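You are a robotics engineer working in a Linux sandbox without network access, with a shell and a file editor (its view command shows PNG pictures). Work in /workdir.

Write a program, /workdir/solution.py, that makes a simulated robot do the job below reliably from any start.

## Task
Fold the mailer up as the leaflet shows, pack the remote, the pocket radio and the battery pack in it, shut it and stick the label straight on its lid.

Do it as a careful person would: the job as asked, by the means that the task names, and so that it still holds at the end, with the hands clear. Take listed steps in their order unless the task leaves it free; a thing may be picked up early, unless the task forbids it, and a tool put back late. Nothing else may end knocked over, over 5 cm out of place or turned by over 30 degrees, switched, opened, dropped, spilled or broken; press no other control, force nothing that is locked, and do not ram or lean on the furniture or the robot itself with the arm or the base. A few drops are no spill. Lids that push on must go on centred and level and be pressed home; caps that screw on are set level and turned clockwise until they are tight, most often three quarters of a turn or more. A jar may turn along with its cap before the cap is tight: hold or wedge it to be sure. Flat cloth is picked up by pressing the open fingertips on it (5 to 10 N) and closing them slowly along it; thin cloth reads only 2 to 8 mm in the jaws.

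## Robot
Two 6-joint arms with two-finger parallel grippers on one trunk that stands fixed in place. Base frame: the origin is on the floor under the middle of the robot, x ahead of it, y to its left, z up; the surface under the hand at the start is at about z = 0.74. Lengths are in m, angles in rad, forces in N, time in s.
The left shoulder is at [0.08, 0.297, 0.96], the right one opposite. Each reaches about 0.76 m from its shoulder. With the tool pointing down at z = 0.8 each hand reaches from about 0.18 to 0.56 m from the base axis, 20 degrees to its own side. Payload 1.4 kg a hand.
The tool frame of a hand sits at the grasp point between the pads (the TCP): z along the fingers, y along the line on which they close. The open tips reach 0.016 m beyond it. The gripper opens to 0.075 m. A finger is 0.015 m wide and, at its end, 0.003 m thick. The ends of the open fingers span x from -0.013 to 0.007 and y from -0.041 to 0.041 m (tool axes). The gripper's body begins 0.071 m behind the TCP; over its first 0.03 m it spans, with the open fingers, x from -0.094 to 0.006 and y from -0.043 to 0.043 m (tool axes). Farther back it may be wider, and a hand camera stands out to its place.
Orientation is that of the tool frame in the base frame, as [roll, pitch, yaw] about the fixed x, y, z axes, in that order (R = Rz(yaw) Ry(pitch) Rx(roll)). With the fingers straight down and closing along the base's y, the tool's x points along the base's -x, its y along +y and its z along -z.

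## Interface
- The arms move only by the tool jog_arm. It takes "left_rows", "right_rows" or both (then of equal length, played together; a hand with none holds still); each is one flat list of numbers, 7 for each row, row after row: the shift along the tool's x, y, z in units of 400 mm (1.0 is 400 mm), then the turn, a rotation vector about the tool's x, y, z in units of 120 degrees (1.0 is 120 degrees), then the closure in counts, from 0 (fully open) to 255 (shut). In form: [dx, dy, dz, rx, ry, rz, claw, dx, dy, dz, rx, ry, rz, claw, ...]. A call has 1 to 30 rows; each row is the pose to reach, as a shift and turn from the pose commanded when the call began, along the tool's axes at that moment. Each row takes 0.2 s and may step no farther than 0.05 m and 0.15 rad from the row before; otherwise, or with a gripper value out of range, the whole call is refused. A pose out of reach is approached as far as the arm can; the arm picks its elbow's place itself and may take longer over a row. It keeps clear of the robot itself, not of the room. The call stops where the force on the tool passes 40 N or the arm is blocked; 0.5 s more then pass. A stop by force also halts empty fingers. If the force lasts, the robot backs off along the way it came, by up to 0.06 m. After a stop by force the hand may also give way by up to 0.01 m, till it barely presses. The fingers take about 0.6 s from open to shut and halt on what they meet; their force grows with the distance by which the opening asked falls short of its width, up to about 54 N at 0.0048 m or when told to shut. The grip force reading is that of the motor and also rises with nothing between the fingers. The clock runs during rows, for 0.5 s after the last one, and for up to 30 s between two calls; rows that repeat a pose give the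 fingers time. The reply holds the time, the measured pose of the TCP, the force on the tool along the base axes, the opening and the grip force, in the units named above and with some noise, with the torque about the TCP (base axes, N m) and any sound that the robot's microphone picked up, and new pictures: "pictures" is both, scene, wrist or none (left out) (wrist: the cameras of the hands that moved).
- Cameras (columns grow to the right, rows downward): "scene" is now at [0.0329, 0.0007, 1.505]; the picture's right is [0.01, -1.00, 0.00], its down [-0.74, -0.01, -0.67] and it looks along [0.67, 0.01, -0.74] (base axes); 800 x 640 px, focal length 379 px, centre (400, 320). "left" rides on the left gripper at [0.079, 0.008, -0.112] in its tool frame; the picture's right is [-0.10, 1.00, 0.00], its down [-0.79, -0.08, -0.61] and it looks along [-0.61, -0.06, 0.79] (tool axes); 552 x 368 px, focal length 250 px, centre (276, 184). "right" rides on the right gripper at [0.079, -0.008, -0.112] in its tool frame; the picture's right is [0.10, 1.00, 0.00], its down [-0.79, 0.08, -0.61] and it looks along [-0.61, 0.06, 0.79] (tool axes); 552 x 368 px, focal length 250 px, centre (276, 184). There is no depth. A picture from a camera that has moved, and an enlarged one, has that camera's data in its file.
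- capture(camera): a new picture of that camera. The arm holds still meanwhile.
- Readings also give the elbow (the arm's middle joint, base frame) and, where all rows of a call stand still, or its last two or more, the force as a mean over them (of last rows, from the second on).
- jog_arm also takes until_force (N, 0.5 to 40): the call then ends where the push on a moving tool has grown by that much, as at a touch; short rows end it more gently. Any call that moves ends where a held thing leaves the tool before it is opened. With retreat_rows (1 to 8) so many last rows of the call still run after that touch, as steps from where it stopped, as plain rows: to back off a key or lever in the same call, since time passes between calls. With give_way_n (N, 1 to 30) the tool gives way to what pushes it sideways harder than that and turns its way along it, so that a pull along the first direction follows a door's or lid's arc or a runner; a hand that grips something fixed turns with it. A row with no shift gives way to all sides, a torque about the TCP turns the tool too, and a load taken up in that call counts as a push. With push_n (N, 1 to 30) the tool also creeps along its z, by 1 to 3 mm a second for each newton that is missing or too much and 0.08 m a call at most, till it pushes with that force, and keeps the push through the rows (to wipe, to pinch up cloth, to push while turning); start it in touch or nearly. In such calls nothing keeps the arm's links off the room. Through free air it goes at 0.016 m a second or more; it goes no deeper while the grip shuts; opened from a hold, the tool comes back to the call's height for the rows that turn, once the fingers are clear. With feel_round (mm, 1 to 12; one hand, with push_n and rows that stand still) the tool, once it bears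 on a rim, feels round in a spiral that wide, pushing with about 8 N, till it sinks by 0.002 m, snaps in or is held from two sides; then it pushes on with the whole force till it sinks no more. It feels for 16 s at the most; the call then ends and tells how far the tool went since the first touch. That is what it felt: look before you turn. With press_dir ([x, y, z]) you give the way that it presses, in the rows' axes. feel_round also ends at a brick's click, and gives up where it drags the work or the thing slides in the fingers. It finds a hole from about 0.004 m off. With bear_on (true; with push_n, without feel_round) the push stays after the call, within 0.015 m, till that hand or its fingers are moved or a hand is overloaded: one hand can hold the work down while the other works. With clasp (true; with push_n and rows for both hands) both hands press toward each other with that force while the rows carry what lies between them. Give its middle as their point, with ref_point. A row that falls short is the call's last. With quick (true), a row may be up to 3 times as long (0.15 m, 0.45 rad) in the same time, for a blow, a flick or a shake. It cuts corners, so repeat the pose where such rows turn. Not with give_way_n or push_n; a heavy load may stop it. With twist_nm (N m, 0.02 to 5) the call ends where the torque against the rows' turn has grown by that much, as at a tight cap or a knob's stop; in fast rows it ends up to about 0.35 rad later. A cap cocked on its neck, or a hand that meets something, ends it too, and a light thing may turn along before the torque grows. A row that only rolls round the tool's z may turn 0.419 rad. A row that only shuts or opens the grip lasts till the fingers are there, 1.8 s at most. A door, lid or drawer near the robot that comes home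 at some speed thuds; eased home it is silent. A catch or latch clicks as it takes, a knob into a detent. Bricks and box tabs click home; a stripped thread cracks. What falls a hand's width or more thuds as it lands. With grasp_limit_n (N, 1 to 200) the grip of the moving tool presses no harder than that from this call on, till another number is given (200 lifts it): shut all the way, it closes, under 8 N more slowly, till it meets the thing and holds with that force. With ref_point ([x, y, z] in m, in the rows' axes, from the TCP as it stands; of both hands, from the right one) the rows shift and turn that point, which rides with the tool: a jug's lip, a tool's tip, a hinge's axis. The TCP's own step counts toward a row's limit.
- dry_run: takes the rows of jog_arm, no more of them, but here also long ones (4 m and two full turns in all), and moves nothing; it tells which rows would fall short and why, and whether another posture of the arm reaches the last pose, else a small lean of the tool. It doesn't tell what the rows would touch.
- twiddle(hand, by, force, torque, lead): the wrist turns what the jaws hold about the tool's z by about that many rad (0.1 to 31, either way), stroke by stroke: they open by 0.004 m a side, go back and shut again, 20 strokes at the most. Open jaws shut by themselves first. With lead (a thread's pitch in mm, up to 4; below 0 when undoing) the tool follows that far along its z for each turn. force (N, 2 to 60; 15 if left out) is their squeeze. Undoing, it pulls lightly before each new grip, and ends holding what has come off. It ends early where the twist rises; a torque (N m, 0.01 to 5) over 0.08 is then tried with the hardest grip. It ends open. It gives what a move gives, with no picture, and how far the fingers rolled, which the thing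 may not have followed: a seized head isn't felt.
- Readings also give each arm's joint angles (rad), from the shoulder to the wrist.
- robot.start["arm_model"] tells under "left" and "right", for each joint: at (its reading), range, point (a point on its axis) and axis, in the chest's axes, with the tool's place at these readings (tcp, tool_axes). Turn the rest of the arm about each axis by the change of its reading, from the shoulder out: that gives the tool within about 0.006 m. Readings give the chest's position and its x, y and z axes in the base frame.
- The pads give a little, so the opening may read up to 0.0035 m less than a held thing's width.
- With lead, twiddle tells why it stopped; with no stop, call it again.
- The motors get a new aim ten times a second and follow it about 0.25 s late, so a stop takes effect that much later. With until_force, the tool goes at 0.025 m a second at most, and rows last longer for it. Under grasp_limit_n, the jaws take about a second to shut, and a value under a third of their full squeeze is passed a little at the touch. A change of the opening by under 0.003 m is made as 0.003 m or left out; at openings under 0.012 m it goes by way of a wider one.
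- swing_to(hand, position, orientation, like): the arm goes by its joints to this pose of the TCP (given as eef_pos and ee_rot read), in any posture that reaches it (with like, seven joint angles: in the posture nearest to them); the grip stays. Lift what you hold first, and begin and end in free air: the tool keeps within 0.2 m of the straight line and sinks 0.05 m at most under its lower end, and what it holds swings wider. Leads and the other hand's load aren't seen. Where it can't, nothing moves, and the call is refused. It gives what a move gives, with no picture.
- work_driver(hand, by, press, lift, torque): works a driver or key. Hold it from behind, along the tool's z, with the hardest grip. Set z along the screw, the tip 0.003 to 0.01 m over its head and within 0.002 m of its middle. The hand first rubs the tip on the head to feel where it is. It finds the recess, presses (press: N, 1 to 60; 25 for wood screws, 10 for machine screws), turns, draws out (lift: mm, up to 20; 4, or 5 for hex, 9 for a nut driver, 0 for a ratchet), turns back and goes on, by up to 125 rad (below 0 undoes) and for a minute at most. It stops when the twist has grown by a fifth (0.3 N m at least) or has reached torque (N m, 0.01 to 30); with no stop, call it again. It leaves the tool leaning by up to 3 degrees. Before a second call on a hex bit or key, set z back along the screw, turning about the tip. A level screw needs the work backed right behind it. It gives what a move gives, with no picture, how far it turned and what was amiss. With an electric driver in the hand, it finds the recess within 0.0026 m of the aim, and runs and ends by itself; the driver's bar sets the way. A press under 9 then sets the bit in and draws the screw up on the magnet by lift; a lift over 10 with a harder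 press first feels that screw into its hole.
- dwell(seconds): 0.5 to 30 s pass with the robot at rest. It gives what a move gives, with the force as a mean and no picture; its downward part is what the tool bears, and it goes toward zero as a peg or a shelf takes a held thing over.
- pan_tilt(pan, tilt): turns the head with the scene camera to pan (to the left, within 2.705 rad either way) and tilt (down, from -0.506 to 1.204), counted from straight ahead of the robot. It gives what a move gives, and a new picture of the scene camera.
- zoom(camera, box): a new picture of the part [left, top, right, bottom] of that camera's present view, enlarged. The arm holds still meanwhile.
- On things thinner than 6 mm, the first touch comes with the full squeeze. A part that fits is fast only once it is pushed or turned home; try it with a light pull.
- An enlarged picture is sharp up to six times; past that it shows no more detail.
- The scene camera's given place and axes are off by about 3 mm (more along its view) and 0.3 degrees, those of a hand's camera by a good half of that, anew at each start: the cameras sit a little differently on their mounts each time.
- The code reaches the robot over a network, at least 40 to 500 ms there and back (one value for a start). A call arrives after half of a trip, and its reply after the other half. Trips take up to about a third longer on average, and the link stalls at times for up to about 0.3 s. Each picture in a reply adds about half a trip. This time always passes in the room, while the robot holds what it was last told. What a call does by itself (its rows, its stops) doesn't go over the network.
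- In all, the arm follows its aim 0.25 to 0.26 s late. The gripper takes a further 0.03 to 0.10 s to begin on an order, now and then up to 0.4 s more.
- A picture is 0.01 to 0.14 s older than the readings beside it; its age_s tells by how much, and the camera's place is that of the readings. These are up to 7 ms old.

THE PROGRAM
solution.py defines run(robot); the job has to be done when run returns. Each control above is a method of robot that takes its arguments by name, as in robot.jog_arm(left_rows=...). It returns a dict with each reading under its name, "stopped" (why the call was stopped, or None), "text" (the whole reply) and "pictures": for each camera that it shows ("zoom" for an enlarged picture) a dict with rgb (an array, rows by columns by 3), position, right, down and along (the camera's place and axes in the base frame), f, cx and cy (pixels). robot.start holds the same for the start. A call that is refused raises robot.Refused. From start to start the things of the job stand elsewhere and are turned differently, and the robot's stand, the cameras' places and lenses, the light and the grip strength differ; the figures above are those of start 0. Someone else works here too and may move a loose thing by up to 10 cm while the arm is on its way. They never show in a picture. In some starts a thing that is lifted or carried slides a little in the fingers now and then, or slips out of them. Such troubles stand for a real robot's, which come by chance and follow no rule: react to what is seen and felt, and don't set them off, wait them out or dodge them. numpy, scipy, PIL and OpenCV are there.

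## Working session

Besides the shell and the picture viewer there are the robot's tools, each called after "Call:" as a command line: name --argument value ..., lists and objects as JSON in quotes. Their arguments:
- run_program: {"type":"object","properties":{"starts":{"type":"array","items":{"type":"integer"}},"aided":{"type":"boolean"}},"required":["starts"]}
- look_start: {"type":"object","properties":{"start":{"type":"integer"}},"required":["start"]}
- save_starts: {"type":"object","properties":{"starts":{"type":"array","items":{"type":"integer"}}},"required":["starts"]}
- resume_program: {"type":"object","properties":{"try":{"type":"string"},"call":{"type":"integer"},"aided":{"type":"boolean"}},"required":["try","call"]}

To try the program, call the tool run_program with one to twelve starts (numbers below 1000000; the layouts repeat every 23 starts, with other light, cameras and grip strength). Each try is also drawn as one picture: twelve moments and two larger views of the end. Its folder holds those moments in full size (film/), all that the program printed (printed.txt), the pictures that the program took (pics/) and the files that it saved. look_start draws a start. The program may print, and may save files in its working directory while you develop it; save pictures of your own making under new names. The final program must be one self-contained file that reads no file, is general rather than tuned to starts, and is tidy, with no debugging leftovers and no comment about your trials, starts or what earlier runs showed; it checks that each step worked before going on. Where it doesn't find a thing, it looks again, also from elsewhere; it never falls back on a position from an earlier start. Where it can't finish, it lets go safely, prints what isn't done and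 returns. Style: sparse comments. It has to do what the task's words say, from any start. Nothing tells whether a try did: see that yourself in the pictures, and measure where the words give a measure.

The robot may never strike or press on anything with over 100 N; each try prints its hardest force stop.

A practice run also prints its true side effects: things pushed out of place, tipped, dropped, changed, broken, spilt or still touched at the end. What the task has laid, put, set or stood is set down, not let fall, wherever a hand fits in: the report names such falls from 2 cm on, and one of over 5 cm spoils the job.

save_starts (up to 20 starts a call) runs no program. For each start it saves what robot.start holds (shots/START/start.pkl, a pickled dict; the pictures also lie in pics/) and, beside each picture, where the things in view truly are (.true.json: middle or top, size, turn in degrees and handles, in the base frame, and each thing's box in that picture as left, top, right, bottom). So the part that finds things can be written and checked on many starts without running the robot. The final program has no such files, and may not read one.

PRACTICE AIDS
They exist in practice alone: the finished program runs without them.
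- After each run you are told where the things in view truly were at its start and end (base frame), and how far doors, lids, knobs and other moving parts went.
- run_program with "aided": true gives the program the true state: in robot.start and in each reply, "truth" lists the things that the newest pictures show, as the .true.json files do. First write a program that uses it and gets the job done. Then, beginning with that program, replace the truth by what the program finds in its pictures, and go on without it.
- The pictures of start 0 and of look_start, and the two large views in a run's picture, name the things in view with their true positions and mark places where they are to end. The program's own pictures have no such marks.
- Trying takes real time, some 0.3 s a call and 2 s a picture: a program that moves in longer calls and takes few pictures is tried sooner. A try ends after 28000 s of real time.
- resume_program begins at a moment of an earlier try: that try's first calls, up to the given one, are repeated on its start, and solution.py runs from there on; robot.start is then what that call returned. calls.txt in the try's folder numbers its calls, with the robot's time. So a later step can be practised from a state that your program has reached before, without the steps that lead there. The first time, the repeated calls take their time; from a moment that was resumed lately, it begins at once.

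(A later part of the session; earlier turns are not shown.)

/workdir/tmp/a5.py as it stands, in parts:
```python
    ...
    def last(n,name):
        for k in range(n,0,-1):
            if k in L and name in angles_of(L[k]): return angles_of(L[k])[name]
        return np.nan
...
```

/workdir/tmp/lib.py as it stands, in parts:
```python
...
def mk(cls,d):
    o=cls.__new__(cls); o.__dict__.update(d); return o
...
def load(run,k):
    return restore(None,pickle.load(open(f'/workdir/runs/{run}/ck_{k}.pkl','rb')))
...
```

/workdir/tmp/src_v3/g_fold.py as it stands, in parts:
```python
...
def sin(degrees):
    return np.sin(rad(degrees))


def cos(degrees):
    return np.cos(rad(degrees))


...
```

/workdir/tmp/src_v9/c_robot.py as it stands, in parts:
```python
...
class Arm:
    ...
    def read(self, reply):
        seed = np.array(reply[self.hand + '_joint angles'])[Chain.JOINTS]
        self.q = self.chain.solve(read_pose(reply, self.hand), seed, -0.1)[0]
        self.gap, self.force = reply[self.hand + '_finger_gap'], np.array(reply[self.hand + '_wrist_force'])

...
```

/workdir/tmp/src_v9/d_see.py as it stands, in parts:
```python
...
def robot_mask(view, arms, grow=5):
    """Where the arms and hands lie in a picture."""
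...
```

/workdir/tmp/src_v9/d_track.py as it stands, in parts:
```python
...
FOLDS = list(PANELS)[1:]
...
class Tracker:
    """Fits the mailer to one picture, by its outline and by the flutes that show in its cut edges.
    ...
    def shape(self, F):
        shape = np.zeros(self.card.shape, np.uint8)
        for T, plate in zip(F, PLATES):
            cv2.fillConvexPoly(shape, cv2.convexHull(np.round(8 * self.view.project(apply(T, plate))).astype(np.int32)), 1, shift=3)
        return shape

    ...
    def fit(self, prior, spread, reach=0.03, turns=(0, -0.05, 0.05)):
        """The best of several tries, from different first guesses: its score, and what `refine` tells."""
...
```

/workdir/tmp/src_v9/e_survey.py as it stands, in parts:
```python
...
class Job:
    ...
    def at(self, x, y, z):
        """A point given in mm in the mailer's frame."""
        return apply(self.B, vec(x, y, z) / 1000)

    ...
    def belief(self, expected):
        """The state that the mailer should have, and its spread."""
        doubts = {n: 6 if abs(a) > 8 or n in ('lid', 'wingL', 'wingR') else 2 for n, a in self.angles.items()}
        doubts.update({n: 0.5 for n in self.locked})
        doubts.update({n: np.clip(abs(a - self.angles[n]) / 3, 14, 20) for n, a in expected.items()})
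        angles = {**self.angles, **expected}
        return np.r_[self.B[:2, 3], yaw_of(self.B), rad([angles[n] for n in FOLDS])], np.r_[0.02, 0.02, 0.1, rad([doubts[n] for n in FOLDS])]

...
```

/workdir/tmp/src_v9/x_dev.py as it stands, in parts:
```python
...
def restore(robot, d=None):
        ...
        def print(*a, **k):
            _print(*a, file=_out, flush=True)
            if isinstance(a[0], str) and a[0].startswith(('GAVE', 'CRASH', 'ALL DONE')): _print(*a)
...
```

```bash
cd /workdir && sed -n 1,60p src/b_model.py; W=170 tmp/st.sh 063_start74 21 24 | cut -c1-140; W=170 tmp/st.sh 063_start72 21 24 | cut -c1-140 | grep -E "flap|lid"; python3 - <<'E'
import cv2,numpy as np
a=[cv2.imread(f'/workdir/runs/063_start74/v{n}.png') for n in (440,465)]+[cv2.imread('/workdir/runs/063_start78/v546.png'),cv2.imread('/workdir/runs/063_start78/v572.png')]
a=[cv2.resize(i,(600,480)) for i in a]
cv2.imwrite('/workdir/tmp/v.png',np.vstack([np.hstack(a[:2]),np.hstack(a[2:])]))
E
```

```text
# ---------------------------------------------------------------- the mailer
CARD = 0.003


def mirrored(half):
    return half + [(-x, y) for x, y in half[::-1]]


def make_panels():
    """name: (parent, point on the crease, axis, outline), in the flat blank's frame (lid toward +y)."""
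    notch = [(10.2 * np.cos(a), -129.3 + 10.2 * np.sin(a)) for a in rad([75, 45, 20, 0])]
    round_ = [(65.5 + 22 * np.cos(a), 291 + 22 * np.sin(a)) for a in rad([0, 22, 45, 68, 90])]
    ear = [(100, 67.5), (157, 67.5), (160.4, 71), (160.4, 110.8), (134, 124.8), (100, 127.2)]
    wing = [(92.3, 131.4), (104.7, 134), (117.8, 142), (130, 155), (140, 170), (148, 184.5), (148, 227), (92.3, 246.7)]
    table = {
        'base': (None, (0, 0), (1, 0), mirrored([(103.2, -64), (103.2, 64)])),
        'front': ('base', (0, -64), (-1, 0), mirrored(notch + [(100, -129.3), (100, -64)])),
        'back': ('base', (0, 64), (1, 0), mirrored([(100, 64), (100, 129.2)])),
        'lid': ('back', (0, 129.2), (1, 0), mirrored([(92.3, 129.2), (92.3, 253.3)])),
        'flap': ('lid', (0, 253.3), (1, 0), mirrored([(87.5, 253.3)] + round_))}
    for side, s in (('L', -1), ('R', 1)):
        for name, parent, x, outline in (
                ('fear', 'front', 100, [(x, -y) for x, y in ear[::-1]]),
                ('bear', 'back', 100, ear),
                ('wing', 'lid', 92.3, wing),
                ('outer', 'base', 103.2, [(103.2, -65.5), (168.2, -65.5), (168.2, 65.5), (103.2, 65.5)]),
                ('top', 'outer' + side, 168.2, [(168.2, -61.5), (175, -61.4), (175, 61.4), (168.2, 61.5)]),
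                ('inner', 'top' + side, 175, [(175, -61.4), (238.6, -58.5), (238.6, 58.5), (175, 61.4)])):
            table[name + side] = (parent, (s * x, 0), (0, -s), [(s * a, b) for a, b in outline[::s]])
    return {n: (p, vec(*c, 500 * CARD) / 1000, vec(*a, 0), np.array(o) / 1000) for n, (p, c, a, o) in table.items()}


PANELS = make_panels()


def panel_frames(B, angles):
    F = {}
    for name, (parent, point, axis, _) in PANELS.items():
        F[name] = B if parent is None else F[parent] @ hinge(point, axis, rad(angles.get(name, 0.0)))
    return F


def inside(poly, P):
    a, b = poly, np.roll(poly, -1, 0)
    x, y = P[:, :1], P[:, 1:2]
    with np.errstate(divide='ignore', invalid='ignore'):
        cross = ((a[:, 1] > y) != (b[:, 1] > y)) & (x < a[:, 0] + (y - a[:, 1]) * (b[:, 0] - a[:, 0]) / (b[:, 1] - a[:, 1]))
    return cross.sum(1) % 2 == 1


def make_rims(step=0.005):
    """Per panel: points along its outline, their outward normals, and whether the rim is a cut edge."""
    rims = {}
    for name, (_, _, _, poly) in PANELS.items():
        P, N = [], []
        for a, b in zip(poly, np.roll(poly, -1, 0)):
            n = max(1, int(np.linalg.norm(b - a) / step))
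            P += [a + (b - a) * (i + 0.5) / n for i in range(n)]
== STEP 21 stand the lid up
375 clamped 0.002 r [53 -66 37] aim [52 -64 40] F [1 -0 0] (395 39 -89) 
377 LOOK61 share 0.93 at [393 39 -89] moved [-0 -0 -0] err [-2 0 -0] | 
 choose the lid l [180.0, 50.0, 45.0] room -7 slack 0.11 wingL:-7@1/fin9 flap:2@1/body2
379 upright l [-76 46 146] aim [-75 38 147] F [-1 3 0] (395 39 -89 t1) wingL=2 lid=14
381 LOOK62 share 0.94 at [393 39 -89] moved [0 0 0] err [-2 0 -0] lid:5/3 | back=91 lid=3
== STEP 22 fold the left wing
 choose a fold of the lid l [-28.0, -1.0] room 20 slack 0.38
384 wingL held 0.002 l [-119 55 139] aim [-120 58 140] F [-0 2 0] (395 39 -89) 
385 wingL 124.4 l [-77 42 140] aim [-77 42 141] F [-6 -3 0] (395 39 -89) wingL=124 lid=-1
 choose a wing l [55.0, 180.0] room 7 slack 0.35
392 pinch 90 0.047 l [-94 45 137] aim [-92 46 140] F [-1 2 -1] (395 39 -89) wingL=95
393 pinch 130 0.039 l [-70 49 138] aim [-66 51 140] F [-2 -1 0] (395 39 -89) wingL=127
394 pinch 160 0.021 l [-58 59 138] aim [-54 59 140] F [-3 -3 0] (395 39 -89) wingL=154
398 LOOK63 share 0.92 at [393 40 -89] moved [0 0 -0] err [-2 1 -0] wingL:91/91 | wingL=91
== STEP 23 fold the tuck flap
404 LOOK64 share 0.94 at [393 40 -89] moved [0 0 0] err [-3 1 -0] | 
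407 clamped 0.002 l [-52 -67 37] aim [-52 -64 40] F [0 2 0] (395 39 -89) 
409 LOOK65 share 0.95 at [393 40 -89] moved [-0 0 0] err [-2 1 0] | 
 choose a fold of the lid r [-135.0, 1.0] room 45 slack 0.34
412 flap held 0.002 r [32 68 215] aim [30 69 219] F [-1 2 1] (395 39 -89) 
413 flap 86.0 r [32 37 194] aim [30 37 193] F [1 -1 3] (395 39 -89) flap=84 lid=2
== STEP 24 fold the right wing
 choose a fold of the lid r [-160.0, 1.0] room 7 slack 0.32
420 wingR held 0.002 r [120 66 137] aim [120 67 140] F [1 3 -1] (396 39 -89) 
421 wingR 120.4 r [80 40 138] aim [78 41 141] F [6 -1 0] (396 38 -89) wingR=120 flap=43
 choose a wing r [55.0, 180.0] room 7 slack 0.07
428 pinch 90 0.047 r [95 46 137] aim [92 46 140] F [2 3 -1] (396 38 -89) wingR=94
429 pinch 130 0.039 r [70 50 137] aim [66 51 140] F [1 -3 0] (396 38 -89) wingR=127 lid=-3
430 pinch 160 0.021 r [60 59 137] aim [54 59 140] F [3 -2 0] (396 38 -89) wingR=154
434 LOOK66 share 0.94 at [394 39 -89] moved [1 -1 -0] err [-2 1 -0] wingR:90/90 | wingR=90
== STEP 21 stand the lid up
 choose the lid l [180.0, 50.0, 45.0] room -7 slack 0.13 wingL:-7@1/fin9 flap:2@1/body2
353 upright l [-77 47 146] aim [-75 38 147] F [-1 4 -1] (396 52 -90) wingL=2 lid=13
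355 LOOK62 share 0.95 at [392 51 -90] moved [0 0 0] err [-4 -1 0] lid:5/3 | lid=3
 choose a fold of the lid l [-28.0, -1.0] room 20 slack 0.29
359 wingL 124.4 l [-80 43 141] aim [-77 42 141] F [-5 -2 -1] (396 52 -90) wingL=124 lid=-2
== STEP 23 fold the tuck flap
 choose a fold of the lid r [-135.0, 1.0] room 45 slack 0.36
386 flap held 0.001 r [28 69 216] aim [30 70 219] F [1 -1 0] (397 52 -90) 
387 flap 88.0 r [31 36 193] aim [30 37 192] F [-2 -1 3] (397 52 -90) flap=86 lid=2
 choose a fold of the lid r [-160.0, 1.0] room 6 slack 0.36
395 wingR 120.4 r [78 40 140] aim [78 41 141] F [1 1 -0] (398 52 -90) wingR=120 flap=42
 choose a wing r [55.0, 0.0] room -15 slack 0.66 flap:-15@1/fin10
402 pinch 130 0.039 r [73 49 134] aim [66 51 140] F [2 -3 -1] (398 52 -90) wingR=124 lid=-2
405 pinch 160 0.020 r [66 63 135] aim [54 59 140] F [4 -2 -0] (400 53 -89) wingR=148 flap=26
```

View /workdir/tmp/v.png

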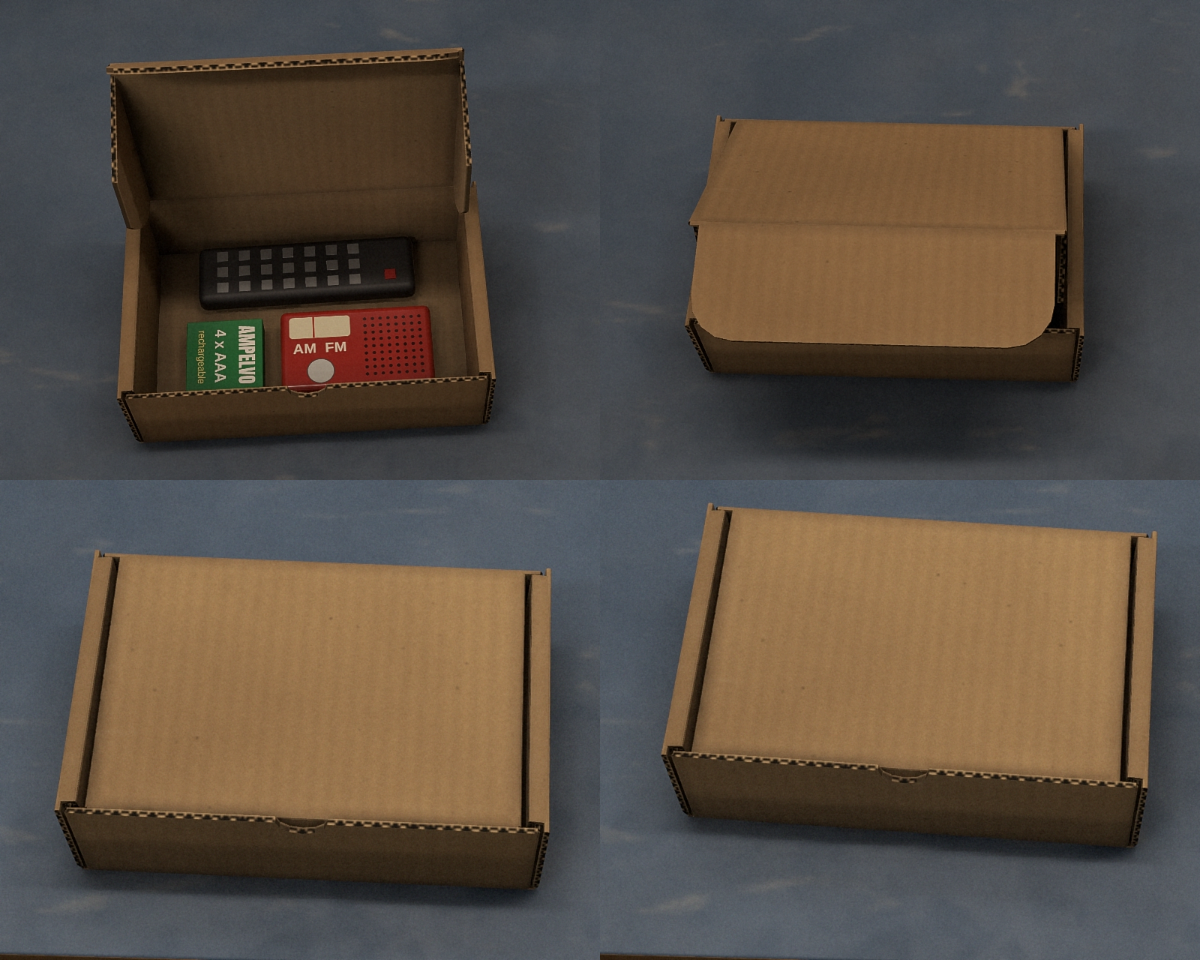

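```bash
cd /workdir && cat > tmp/d6.py <<'E'
exec(open('tmp/lib.py').read())
import re
for run in sys.argv[1:]:
    L=open(f'runs/{run}/log.txt').read()
    if '== STEP 26' not in L: continue
    L=L.split('== STEP 26')[1].split('== STEP 27')[0]
    for n in re.findall(r'(?m)^(\d+) LOOK.* lid:\d+/',L)[:3]:
        d=pickle.load(open(f'runs/{run}/v{n}.pkl','rb')); job=restore(None,d['state']); view=mk(View,d['view']); view.rgb=cv2.imread(f'runs/{run}/v{n}.png')[...,::-1].copy()
        job.angles.update(lid=58,flap=45)
        tr=Tracker(view, robot_mask(view, job.bot.arms, 4), job.at(0,0,40)); out=[]
        for a in ({'lid':90,'flap':90},{'lid':56,'flap':45}):
            p,s=job.belief(a); sc,x,doubt,share=tr.fit(p,s,0.03,0.05*np.arange(-1,2)); e=dict(zip(FOLDS,np.degrees(x[3:])))
            out.append('score %.1f share %.3f lid %.0f flap %.0f'%(sc,share,e['lid'],e['flap']))
        print(run,n,' | '.join(out))
E
(python3 tmp/d6.py 063_start69 063_start72 063_start74 063_start75 063_start77 063_start78 062_start50 062_start56 062_start57 062_start60 & python3 tmp/d6.py 063_start82 063_start85 063_start87 063_start90 063_start91 062_start63 062_start64 062_start65 062_start66 062_start67; wait) | sort; grep -n "    def belief" -A22 src/e_survey.py; grep -n "    def fit" -A50 src/d_track.py
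```

```text
063_start69 445 score 32509.5 share 0.952 lid 90 flap 90 | score 31949.5 share 0.886 lid 56 flap 21
063_start72 440 score 32314.2 share 0.960 lid 90 flap 90 | score 31293.9 share 0.926 lid 57 flap 45
063_start74 465 score 31437.5 share 0.929 lid 56 flap 90 | score 31565.9 share 0.945 lid 56 flap 39
063_start74 490 score 31515.0 share 0.931 lid 56 flap 90 | score 31669.8 share 0.951 lid 56 flap 38
063_start74 515 score 31373.1 share 0.931 lid 56 flap 90 | score 31519.6 share 0.953 lid 56 flap 38
063_start75 469 score 32242.3 share 0.952 lid 90 flap 90 | score 31040.9 share 0.925 lid 57 flap 45
063_start77 469 score 32222.4 share 0.958 lid 90 flap 90 | score 31758.0 share 0.900 lid 57 flap 23
063_start78 546 score 32336.5 share 0.952 lid 84 flap 90 | score 32099.0 share 0.915 lid 55 flap 30
063_start78 572 score 31489.9 share 0.958 lid 82 flap 90 | score 32255.1 share 0.920 lid 56 flap 27
063_start78 597 score 32176.8 share 0.958 lid 90 flap 90 | score 32075.0 share 0.926 lid 58 flap 20
063_start82 446 score 32306.7 share 0.957 lid 90 flap 90 | score 31789.3 share 0.905 lid 57 flap 23
063_start85 497 score 32747.4 share 0.960 lid 90 flap 90 | score 31478.8 share 0.898 lid 58 flap 34
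063_start87 488 score 32230.4 share 0.955 lid 82 flap 90 | score 31040.8 share 0.920 lid 55 flap 45
063_start87 513 score 31351.1 share 0.960 lid 90 flap 90 | score 30155.8 share 0.935 lid 56 flap 45
063_start90 479 score 32244.3 share 0.958 lid 90 flap 90 | score 31740.1 share 0.899 lid 58 flap 17
063_start91 445 score 32726.2 share 0.952 lid 83 flap 90 | score 32443.1 share 0.929 lid 56 flap 24
063_start91 472 score 31781.6 share 0.960 lid 90 flap 90 | score 31543.2 share 0.925 lid 58 flap 19
178:    def belief(self, expected):
179-        """The state that the mailer should have, and its spread."""
180-        doubts = {n: 6 if abs(a) > 8 or n in ('lid', 'wingL', 'wingR') else 2 for n, a in self.angles.items()}
181-        doubts.update({n: 0.5 for n in self.locked})
182-        doubts.update({n: np.clip(abs(a - self.angles[n]) / 3, 14, 20) for n, a in expected.items()})
183-        angles = {**self.angles, **expected}
184-        return np.r_[self.B[:2, 3], yaw_of(self.B), rad([angles[n] for n in FOLDS])], np.r_[0.02, 0.02, 0.1, rad([doubts[n] for n in FOLDS])]
185-
186-    def look(self, failed=None, **expected):
187-        """Fit the mailer anew. The folds named have just been worked on and should be near the angles given, or else near those in `failed`."""
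188-        bot, outcomes = self.bot, [expected, {**expected, **failed}] if failed else [expected]
189-        beliefs = [self.belief(angles) for angles in outcomes]
190-        self.angles.update(outcomes[-1])
191-        for attempt, (margin, reach, turns) in enumerate(((0.1, 0.03, 1), (0.15, 0.06, 5), (0.45, 0.13, 12))):
192-            if attempt:
193-                self.free_view()
194-            view = bot.overview(np.vstack([corners(self.B, {**self.angles, **angles}) for angles in outcomes]), margin)
195-            tracker, wider = Tracker(view, robot_mask(view, bot.arms, 4), self.at(0, 0, 40)), np.r_[2, 2, 2, [1.4] * len(FOLDS)] ** attempt
196-            fits = [tracker.fit(prior, spread * wider, reach, 0.05 * np.arange(-turns, turns + 1)) for prior, spread in beliefs]
197-            _, x, doubt, share = max(fits, key=lambda fit: fit[0])
198-            doubt = dict(zip(['x', 'y', 'yaw'] + FOLDS, doubt))
199-            clear = max(doubt['x'], doubt['y']) < 0.0015 and all(doubt[n] < rad(4) for n in expected if n[:3] not in ('top', 'inn', 'fla') and (n, expected[n]) != ('lid', 90))
200-            audit(self, view, *beliefs[0], x, expected, share, clear, attempt)
138:    def fit(self, prior, spread, reach=0.03, turns=(0, -0.05, 0.05)):
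139-        """The best of several tries, from different first guesses: its score, and what `refine` tells."""
140-        def guesses():
141-            located = self.locate(prior, reach, turns)
142-            yield located
143-            yield prior
144-            yield self.locate(self.scan(located, prior, spread), reach, turns)
145-            for d in ((0.01, 0), (-0.01, 0), (0, 0.01), (0, -0.01)):
146-                yield located + np.r_[d, 0 * prior[2:]]
147-        best = (-np.inf,)
148-        for k, x in enumerate(guesses()):
149-            for reaches in ((0.008, 0.006, 0.004), (0.005, 0.004, 0.003, 0.003)):
150-                x, doubt, share = self.refine(self.scan(x, prior, spread), prior, spread, reaches)
151-            best = max(best, (self.score(x) - 25 * np.sum(((x - prior) / spread) ** 2), x, doubt, share), key=lambda b: b[0])
152-            if best[3] > (0.88, 0.82, 0.75)[min(k, 2)]:
153-                break
154-        return best
```

```bash
cd /workdir && cat src/j_label.py; for s in 75 78 72; do W=150 tmp/st.sh 063_start$s 27 28 | grep -E "label \[|THING|LOOK|choose" | cut -c1-140; done; python3 - <<'E'
import cv2,numpy as np,glob
S=[]
for s in (75,72,78,87):
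    im=cv2.imread(f'/workdir/runs/063_start{s}/film.png'); h,w=im.shape[:2]
    S.append(cv2.resize(im[int(h*0.55):],(1000,int(1000*0.45*h/w))))
cv2.imwrite('/workdir/tmp/v.png',np.vstack(S[:3])); print(im.shape)
E
```

```text
# ---------------------------------------------------------------- the label
LABEL = vec(0.076, 0.114)
NIP = 0.012
# How much deeper the label gets into the fingers as they shut on it.
CREEP = 0.009
LID_TOP = 0.0675


def tab_pose(F, turn, flip, pitch, back=0):
    """The pose that holds the free end of a label lying at F, bent up by `pitch`; the fingers lie at `turn` to its length."""
    along = vec(-sin(turn), cos(turn), 0)
    tip = pose(rot([-rad(pitch), 0, 0]), (0.024 * np.clip(turn / 60, -1, 1), NIP - LABEL[1] / 2, 0))
    return F @ tip @ tool_at(-back * along, along, flip * np.cross(UP, along))


def scoop(job, F, grip, pitch):
    """Rows that bring the lower finger under the label's free end, lift that end and shut on it."""
    below = NIP * sin(pitch) / cos(pitch) + 0.005
    gap = (below + 0.008) / cos(pitch)
    return [(shifted(by_finger(job, tab_pose(F, *grip, pitch, back), g, (0, 0, -1)), z * UP - short * F[:3, 1]), claw_for(g))
            for back, short, z, g in ((0.04, 0.008, -below, gap), (0, 0.022, -below, gap), (0, 0, -below, gap), (0, 0, 0.002, gap), (0, 0, 0.002, 0))]


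def label_goal(job):
    return job.B @ pose(p=(0.02, 0.003, LID_TOP))


def lowered(job, grip, pitch, slope, above=0):
    """The held label's far end is over its place while the label slopes down to it."""
    free = LABEL[1] - NIP
    return tab_pose(label_goal(job) @ pose(p=(0, CREEP + free * (1 - cos(slope)), free * sin(slope) + above)), *grip, pitch)


def label_grip(job, F):
    def stroke(turn, flip, taking, laying):
        return ([T for T, _ in scoop(job, F, (turn, flip), taking)[:3:2]] + [lowered(job, (turn, flip), laying, *s) for s in ((laying + 14, 0.04), (2, 0.01))]
                + [shifted(lowered(job, (turn, flip), laying, 2, 0.01), job.way(0, -0.038, 0))])
    (turn, flip, taking, laying), _ = choose(job, job.right, stroke, ((0, 15, -15, 30, -30, 45), (-1, 1), (40, 30, 50, 58), (25, 32, 40, 48, 56)),
                                             [{'lid': 90, 'flap': 90}] * 5, 0.02, name='the label', skip=['lid', 'flap', 'label'], least=-0.008 - 0.004 * job.tries)
    return (turn, flip), taking, laying


def label_fits(job):
    try:
        return bool(label_grip(job, job.places['label']))
    except Trouble:
        return False


def slide_box(job, goal):
    """The hands take the shut box between their fingertips and slide it to the goal."""
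    def beside(arm, out, force=0):
        return arm.pressing(inward(job, arm, (108 + out, 0, 35), 180, 35), job.way(-force * side_of(job, arm)[0], 0, 0))
    if near_to(job.B, goal, 0.012, 3):
        return
    go_both(job, {arm: (beside(arm, 15), SHUT) for arm in job.bot.arms})
    job.bot.move({arm: [beside(arm, 0), beside(arm, 0, 6)] for arm in job.bot.arms}, speed=0.05)
    for job.B in [blend(job.B, goal, t) for t in (0.4, 0.8, 1.2)]:
        job.bot.move({arm: beside(arm, 0, 6) for arm in job.bot.arms}, speed=0.05)
    job.bot.move({arm: [beside(arm, 0), beside(arm, 15)] for arm in job.bot.arms}, speed=0.05)
    job.B = goal
    job.free_view()
    job.look()


def take_label(job, F, grip, pitch):
    bot, arm = job.bot, job.right
    rows = scoop(job, F, grip, pitch)
    view = bot.hand_view(arm, go(job, arm, *rows[0], pictures='wrist'))
    seen = job.spot(view, 'label', F[:3, 3])
    audit_thing(job, view, 'label', seen)
    if seen is not None and np.linalg.norm(seen[:3, 3] - F[:3, 3]) > 0.02:
        raise Trouble('the label has moved')
    bot.move({arm: rows[1:3]}, speed=0.06)
    bot.settle({arm: rows[2][0]}, 0.0015)
    bot.move({arm: rows[3]}, speed=0.03)
    bot.move({arm: rows[4]}, speed=0.015, rest=3, grasp_limit_n=200)
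    lab(job, 'shut', F)
    free = LABEL[1] - NIP
    bot.move({arm: [tab_pose(F @ pose(p=(0, free * (1 - cos(a)), free * sin(a) + h)), *grip, pitch) for a, h in ((15, 0), (30, 0), (pitch + 10, 0), (pitch + 10, 0.03))]}, speed=0.06)
    lab(job, 'peeled', F)


def lay_label(job, grip, pitch):
    bot, left, right = job.bot, job.left, job.right
    hanging = pitch + 14
    label = balls_at(inv(tab_pose(np.eye(4), *grip, 0)), [(x, y, 0) for x in (-0.025, 0.025) for y in (-0.015, 0.015, 0.045)], 0.016)
    go_laden(job, right, lowered(job, grip, pitch, hanging, 0.04), label)
    bot.move({right: lowered(job, grip, pitch, hanging, 0.012)}, speed=0.1)
    lab(job, 'hover')
    bot.move({right: [lowered(job, grip, pitch, slope) for slope in (hanging, 0.6 * hanging, 10, 2)]}, speed=0.04)
    swept = right.balls(np.array([right.q, right.posture(shifted(right.now, job.way(0, -0.038, 0.004)))]), 0.02)
    hold_down(job, left, (-20,), (25, 35), (180, 165, 195), swept, [{}], z=LID_TOP * 1000, force=10)
    bot.move({right: (by_finger(job, lowered(job, grip, pitch, 3), 0.014, (0, 0, -1)), claw_for(0.014))}, speed=0.03, rest=3)
    bot.move({right: [shifted(right.aim, job.way(0, -out, 0.1 * out)) for out in (0.008, 0.038)]}, speed=0.04)
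    lab(job, 'out')
    let_go(job, left)


def label_on_lid(job):
    job.free_view()
    job.look()
    view = job.bot.overview(corners(job.B, job.angles), 0.3)
    seen = job.spot(view, 'label', job.B[:3, 3], TABLE + LID_TOP)
    audit_thing(job, view, 'label', seen)
    return seen is not None and apart(seen, label_goal(job))[0] < 0.04


def stick_label(job):
    if job.tries and label_on_lid(job):
        return
    job.free_view()
    F = job.search('label')
    if not label_fits(job):
        slide_box(job, job.stations['last'])
    del job.things['label']
    grip, taking, laying = label_grip(job, F)
    take_label(job, F, grip, taking)
    lay_label(job, grip, laying)
    if not label_on_lid(job):
        raise Trouble('the label is not on the lid')


def press_label(job):
    """Dab the label down, along its middle and then along its edges."""
    arm = job.right

    def tip(y, z, force=0):
        return arm.pressing(touching(inward(job, arm, (20, y, LID_TOP * 1000 + z), 90, 24, 0), -UP), -force * UP)
    for gap, ys in ((0, range(13, -53, -13)), (0, (26, 39, 52)), (0.052, range(52, -53, -26))):
        go(job, arm, tip(ys[0], 15), claw_for(gap))
        for y in ys:
            job.bot.move({arm: [tip(y, 7), tip(y, 0), tip(y, 0, 6), tip(y, 0, 6.1), tip(y, 0), tip(y, 9)]}, speed=0.07)
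        lab(job, 'dabbed')
    if not label_on_lid(job):
        raise Trouble('the label is not on the lid')
470 THING69 label [467 -425 66] true [461 -424 815 -114 0] 
 choose the label r [0.0, -1.0, 40.0, 40.0] room 15 slack 0.40
 choose the label r [0.0, -1.0, 40.0, 40.0] room 15 slack 0.40
471 THING70 label [465 -426 66] true [461 -424 815 -114 0] 
 label [[0.464, -0.424, 0.827], -115.0, 0, [0.815, 0.839]] 0.000
 label [[0.48, -0.431, 0.898], -115.0, 50, [0.856, 0.94]] 0.000
 label [[0.427, 0.021, 0.866], -89.0, 51, [0.823, 0.909]] 0.000
 choose a place to hold the mailer l [-20.0, 25.0, 180.0, 35.0, 0.0] room 21 slack 0.99
 label [[0.403, 0.018, 0.807], -89.0, 2, [0.805, 0.809]] 0.013
493 LOOK75 share 0.87 at [398 43 -89] moved [0 2 -1] err [6 -1 -0] | 
494 THING76 label [408 17 91] true [403 18 807 -89 2] 
 label [[0.403, 0.018, 0.806], -89.0, 2, [0.804, 0.809]] 0.0
 label [[0.403, 0.018, 0.806], -89.0, 2, [0.804, 0.809]] 0.0
 label [[0.403, 0.018, 0.806], -89.0, 2, [0.804, 0.809]] 0.052
516 LOOK80 share 0.87 at [398 43 -89] moved [0 0 -0] err [6 -1 -0] | 
517 THING81 label [408 17 91] true [403 18 806 -89 2] 
598 THING80 label [417 -464 73] true [409 -461 815 -107 0] 
 choose the label r [0.0, -1.0, 50.0, 40.0] room 20 slack 0.32
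 choose the label r [0.0, -1.0, 50.0, 40.0] room 20 slack 0.32
599 THING81 label [417 -463 73] true [409 -461 815 -107 0] 
 label [[0.414, -0.462, 0.829], -107.0, 0, [0.815, 0.843]] 0.000
 label [[0.432, -0.469, 0.9], -108.0, 59, [0.852, 0.948]] 0.000
 label [[0.44, 0.024, 0.87], -92.0, 51, [0.828, 0.913]] 0.000
 choose a place to hold the mailer l [-20.0, 25.0, 180.0, 35.0, 0.0] room 21 slack 0.87
 label [[0.415, 0.024, 0.807], -93.0, 2, [0.805, 0.808]] 0.014
619 LOOK86 share 0.95 at [420 46 -93] moved [0 0 -0] err [7 -3 0] | 
620 THING87 label [422 22 87] true [415 24 807 -93 2] 
 label [[0.415, 0.024, 0.806], -93.0, 2, [0.804, 0.808]] 0.0
 label [[0.415, 0.024, 0.806], -93.0, 2, [0.804, 0.808]] 0.0
 label [[0.415, 0.024, 0.806], -93.0, 2, [0.804, 0.808]] 0.052
642 LOOK91 share 0.95 at [420 46 -93] moved [-0 -0 0] err [7 -3 0] | 
643 THING92 label [421 22 87] true [415 24 806 -93 2] 
441 THING69 label [450 -356 72] true [454 -355 815 -108 0] 
 choose the label r [0.0, -1.0, 40.0, 40.0] room 15 slack 0.26
 choose the label r [0.0, -1.0, 40.0, 40.0] room 15 slack 0.26
442 THING70 label [450 -356 73] true [454 -355 815 -108 0] 
 label [[0.459, -0.355, 0.827], -108.0, 0, [0.815, 0.838]] 0.000
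 label [[0.472, -0.358, 0.889], -107.0, 51, [0.846, 0.932]] 0.000
 label [[0.436, 0.032, 0.867], -89.0, 52, [0.824, 0.91]] 0.000
 choose a place to hold the mailer l [-20.0, 25.0, 180.0, 35.0, 0.0] room 21 slack 1.00
 label [[0.411, 0.032, 0.807], -89.0, 2, [0.805, 0.809]] 0.014
462 LOOK75 share 0.88 at [397 52 -89] moved [0 0 -0] err [-5 -1 -0] | 
463 THING76 label [407 31 91] true [411 32 807 -89 2] 
 label [[0.411, 0.032, 0.806], -89.0, 2, [0.804, 0.809]] 0.0
 label [[0.411, 0.032, 0.806], -89.0, 2, [0.804, 0.809]] 0.0
 label [[0.411, 0.032, 0.806], -89.0, 2, [0.804, 0.809]] 0.051
485 LOOK80 share 0.87 at [397 52 -89] moved [0 -0 0] err [-5 -1 -0] | 
486 THING81 label [406 31 91] true [411 32 806 -89 2] 
(1000, 1280, 3)
```

View /workdir/tmp/v.png

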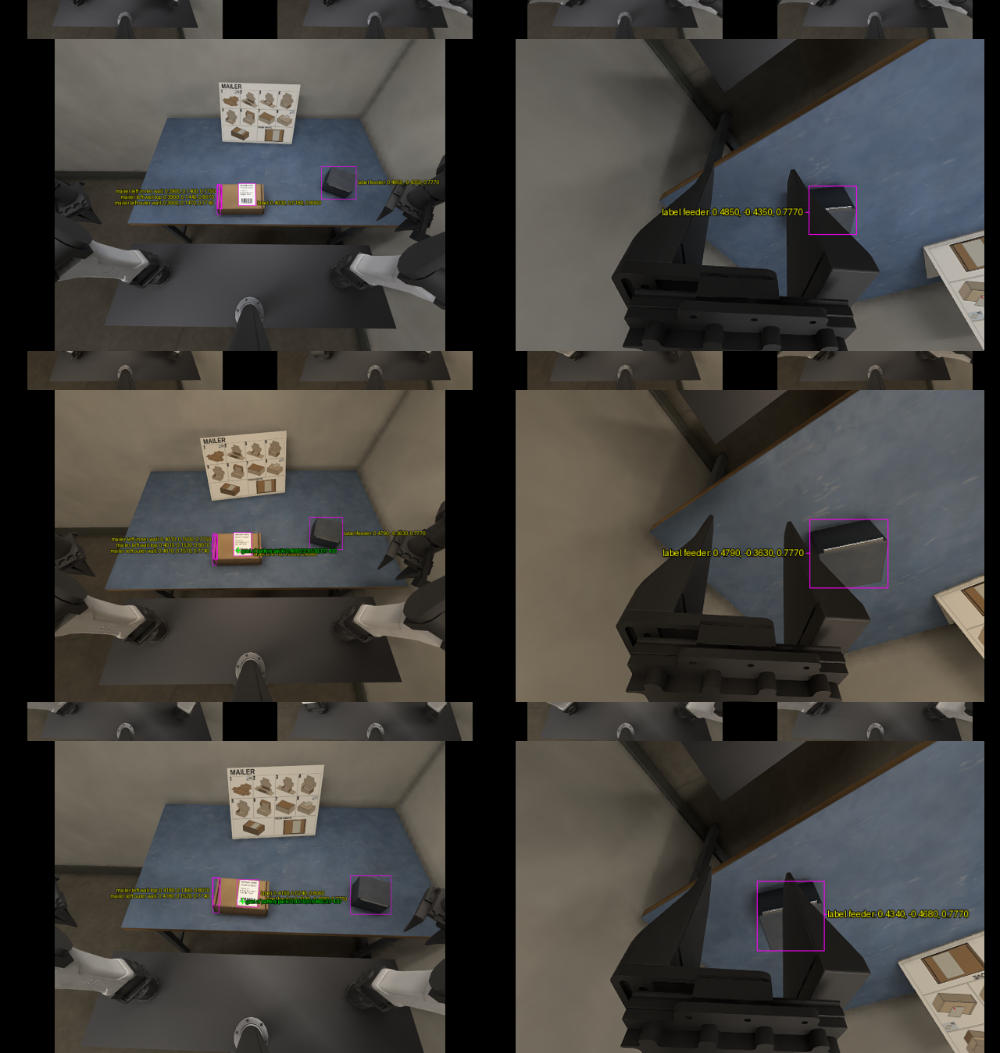

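```bash
cd /workdir && cat > tmp/d7.py <<'E'
import pickle,glob,numpy as np
for f in sorted(glob.glob('runs/06[123]_start*/log.pkl')):
    L=pickle.load(open(f,'rb')); last={}
    for e in L:
        for t in e['truth'] or []: last[t['name']]=t
    l,m=last.get('label'),last.get('mailer')
    if l and m and np.hypot(*(np.array(l['centre'])-m['centre'])[:2])<0.06:
        a=np.radians(m['yaw']); d=(np.array(l['centre'])-m['centre'])[:2]*1e3
        print(f[5:-8],'right %.0f back %.0f'%(d@[np.cos(a),np.sin(a)],d@[-np.sin(a),np.cos(a)]),l['yaw']-m['yaw'],l.get('size'),l.get('foot_top_z'), 'CREEP', [x for x in open(f[:-7]+'solution.py') if x.startswith('CREEP')])
print(m); print(last.get('mailer lid')); print(last.get('mailer inside top') or last.get('mailer inside'))
E
python3 tmp/d7.py; sed -n 1,30p tmp/fake2.py | cut -c1-200; tail -25 tmp/fake2.py | cut -c1-200; grep -n "    def free_view" -A16 src/e_survey.py; grep -n "^def hold_with" -A14 src/g_fold.py
```

```text
061_start25 right 23 back 10 0.0 [0.076, 0.114, 0.0] [0.804, 0.809] CREEP ['CREEP = 0.009\n']
061_start28 right 26 back 2 1.0 [0.076, 0.114, 0.0] [0.804, 0.808] CREEP ['CREEP = 0.009\n']
061_start30 right 21 back 1 0.0 [0.076, 0.114, 0.0] [0.804, 0.808] CREEP ['CREEP = 0.009\n']
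061_start32 right 23 back 8 0.0 [0.076, 0.114, 0.0] [0.804, 0.809] CREEP ['CREEP = 0.009\n']
061_start35 right 28 back 7 0.0 [0.076, 0.114, 0.0] [0.804, 0.809] CREEP ['CREEP = 0.009\n']
061_start38 right 21 back 4 0.0 [0.076, 0.114, 0.0] [0.804, 0.808] CREEP ['CREEP = 0.009\n']
062_start57 right 24 back 11 -1.0 [0.076, 0.114, 0.0] [0.804, 0.809] CREEP ['CREEP = 0.009\n']
062_start60 right 23 back 4 0.0 [0.076, 0.114, 0.0] [0.804, 0.808] CREEP ['CREEP = 0.009\n']
062_start65 right 21 back 3 0.0 [0.076, 0.114, 0.0] [0.804, 0.808] CREEP ['CREEP = 0.009\n']
062_start66 right 21 back 7 0.0 [0.076, 0.114, 0.0] [0.804, 0.809] CREEP ['CREEP = 0.009\n']
062_start67 right 21 back 9 0.0 [0.076, 0.114, 0.0] [0.804, 0.809] CREEP ['CREEP = 0.009\n']
063_start69 right 23 back 9 1.0 [0.076, 0.114, 0.0] [0.804, 0.809] CREEP ['CREEP = 0.009\n']
063_start72 right 21 back 9 0.0 [0.076, 0.114, 0.0] [0.804, 0.809] CREEP ['CREEP = 0.009\n']
063_start75 right 26 back 11 0.0 [0.076, 0.114, 0.0] [0.804, 0.809] CREEP ['CREEP = 0.009\n']
063_start77 right 21 back 9 1.0 [0.076, 0.114, 0.0] [0.804, 0.809] CREEP ['CREEP = 0.009\n']
063_start78 right 25 back 3 0.0 [0.076, 0.114, 0.0] [0.804, 0.808] CREEP ['CREEP = 0.009\n']
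063_start82 right 24 back 8 0.0 [0.076, 0.114, 0.0] [0.804, 0.809] CREEP ['CREEP = 0.009\n']
063_start85 right 20 back 9 0.0 [0.076, 0.114, 0.0] [0.804, 0.809] CREEP ['CREEP = 0.009\n']
063_start87 right 22 back 6 0.0 [0.076, 0.114, 0.0] [0.804, 0.808] CREEP ['CREEP = 0.009\n']
063_start90 right 22 back 10 1.0 [0.076, 0.114, 0.0] [0.804, 0.809] CREEP ['CREEP = 0.009\n']
063_start91 right 21 back 6 1.0 [0.076, 0.114, 0.0] [0.804, 0.809] CREEP ['CREEP = 0.009\n']
{'name': 'mailer', 'centre': [0.412, 0.057, 0.741], 'size': [0.206, 0.128, 0.003], 'yaw': -90.0, 'tilt': 0, 'foot_top_z': [0.74, 0.743]}
{'name': 'mailer lid', 'centre': [0.413, 0.057, 0.804], 'moves': 'turns', 'axis': [0.0, -1.0, 0.0], 'pivot': [0.475, 0.058, 0.806], 'now': 91.4, 'shut_open': [90.0, 0.0]}
{'name': 'mailer inside', 'top': [0.416, 0.057, 0.743], 'size': [0.162, 0.101], 'yaw': -90.0}
"""kinematic dry run of the whole job:  python3 tmp/fake2.py START [first last]"""
import sys,os,pickle,glob,numpy as np,time
exec(''.join(open(f).read() for f in sorted(glob.glob('/workdir/src/[a-x]_*.py'))))
os.makedirs('/tmp/fake',exist_ok=True); os.chdir('/tmp/fake')
N=int(sys.argv[1])
class Refused(Exception): pass
class Fake:
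    Refused=Refused
    def __init__(s):
        s.start=pickle.load(open(f'/workdir/shots/{N}/start.pkl','rb')); s.arms={h:Arm(s.start,h) for h in HANDS}
        s.order={h:a.order.copy() for h,a in s.arms.items()}; s.q={h:a.q.copy() for h,a in s.arms.items()}; s.claw={h:0 for h in HANDS}; s.t=0; s.n=0; s.pics=0
    def reply(s,dt):
        s.t+=dt+0.3; r=dict(clock=s.t,stopped=None,text='',pictures={})
        for h in HANDS:
            T=s.arms[h].chain.frames(s.q[h])[0]
            r[h+'_eef_pos']=T[:3,3].tolist(); r[h+'_ee_rot']=Rotation.from_matrix(T[:3,:3]).as_euler('xyz').tolist()
            r[h+'_joint angles']=np.insert(s.q[h],2,0).tolist(); r[h+'_finger_gap']=max(0.002,round(0.075*(1-s.claw[h]/255),4)); r[h+'_wrist_force']=[0,0,0]; r[h+'_gripper_force']=0
        for k in ('scene','zoom','left','right'): r['pictures'][k]=s.start['pictures']['scene']
        return r
    def check(s):
        A,B=(s.arms[h].balls(s.q[h],0.075*(1-s.claw[h]/255)) for h in HANDS)
        jm=min(np.minimum(s.q[h]-a.chain.range[:,0],a.chain.range[:,1]-s.q[h]).min() for h,a in s.arms.items())
        T=[job.things[n] for n in ('feeder','leaflet','wall') if n in job.things]
        for h,X in zip(HANDS,(A,B)):
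            g=gap_to_blocks(X,FIXED[1:])
            if g.min()<-0.006 and os.environ.get('V'): print('     STAND',s.n,h,g.argmin(),(X[g.argmin()]*1e3).round(),'tip',(apply(s.arms[h].true(s.q[h]),[0,0,TIP])*1e3).round())
            if T:
                g=gap_to_blocks(X,T)
                if g.min()<-0.006 and os.environ.get('V'): print('     THING',s.n,h,g.argmin(),(X[g.argmin()]*1e3).round(),'%.0f'%(g.min()*1e3),'tip',(apply(s.arms[h].true(s.q[h]),[0,0,TIP])*1e3).roun
        return [jm*1e2,1e3*gap_to_balls(A,B).min(),1e3*gap_to_blocks(np.vstack([A,B]),FIXED[1:]).min(),1e3*gap_to_blocks(np.vstack([A,B]),T).min() if T else 99]
Job.get_ready=get_ready; Job.look=look
def search(job,n): return job.note(n,job.places[n])
Job.search=search; Job.spot=lambda job,view,name,near=None,z=None: label_goal(job) if z else None
find_thing=lambda *a,**k: None
holds=lambda arm,name: True
robot_mask=lambda *a: 0
audit_thing=lab=peek=say=checkpoint=lambda *a,**k: None
_sd=set_down
def set_down(job,name,goal,*a):
    _sd(job,name,goal,*a); job.places[name]=flat_pose(*goal[:2,3],yaw_of(goal)); print('  SET',name,goal[:2,3])
def seek_in_box(job,name): job.note(name,job.places[name]); return True
_dn=draw_near
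def draw_near(job,name):
    _dn(job,name); F=job.places[name]; job.places[name]=flat_pose(*(F[:2,3]-0.035*unit((F[:3,3]-job.left.chain.point[0])[:2])),yaw_of(F)); print('  DREW',name)
_ins=insist
def insist(job,what,place,holder,action,least):
    bring(job,place,holder); action[0](job,*action[1:])
_tw=twist
def twist(job,arm,panel,*a):
    h=other(job,arm); b=h.balls(h.joints_for(h.held,h.q)[0],0)
    print('  FAKE holder vs',panel,'%.0f'%(1e3*min(gap_to_blocks(b,panel_blocks(job.B,{**job.angles,'lid':l,panel:x},[n for n in PANELS if n not in (panel,'lid')])).min() for x in range(0,110,10) for 
    _tw(job,arm,panel,*a)
f=Fake(); job=Job(f); t0=time.time()
dev_run(f,0,int(sys.argv[2]) if len(sys.argv)>2 else 99,job)
print('sim time %.0f calls %d looks %d cpu %.0f'%(f.t,f.n,f.pics,time.time()-t0))
152:    def free_view(self):
153-        for arm in self.bot.arms:
154-            if arm is not self.holder and apart(arm.now, rest_pose(arm))[0] > 0.05:
155-                go(self, arm, rest_pose(arm))
156-
157-    def search(self, name):
158-        """Look for a thing from above; failing that with the hands away, and then by a hand camera."""
159-        bot, arm = self.bot, self.right if name == 'label' else self.left
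160-        middle = vec(0.48, 0.3 * arm.side, TABLE)
161-
162-        def views():
163-            half = middle + block_corners(vec(0.5, 0.7, 0))
164-            yield bot.overview(half, 0)
165-            self.free_view()
166-            yield bot.overview(half, 0)
167-            yield bot.overview()
168-            for dy in (0, 0.15, -0.15):
64:def hold_with(job, arm):
65-    """Have this hand, or none, hold the mailer."""
66-    if job.holder is arm:
67-        return
68-    job.free_view()
69-    if job.holder:
70-        unclamp(job, job.holder)
71-        job.free_view()
72-        job.look()
73-    if arm:
74-        clamp(job, arm)
75-        job.look()
76-
77-
78-def carry(job, arm, goal):
```

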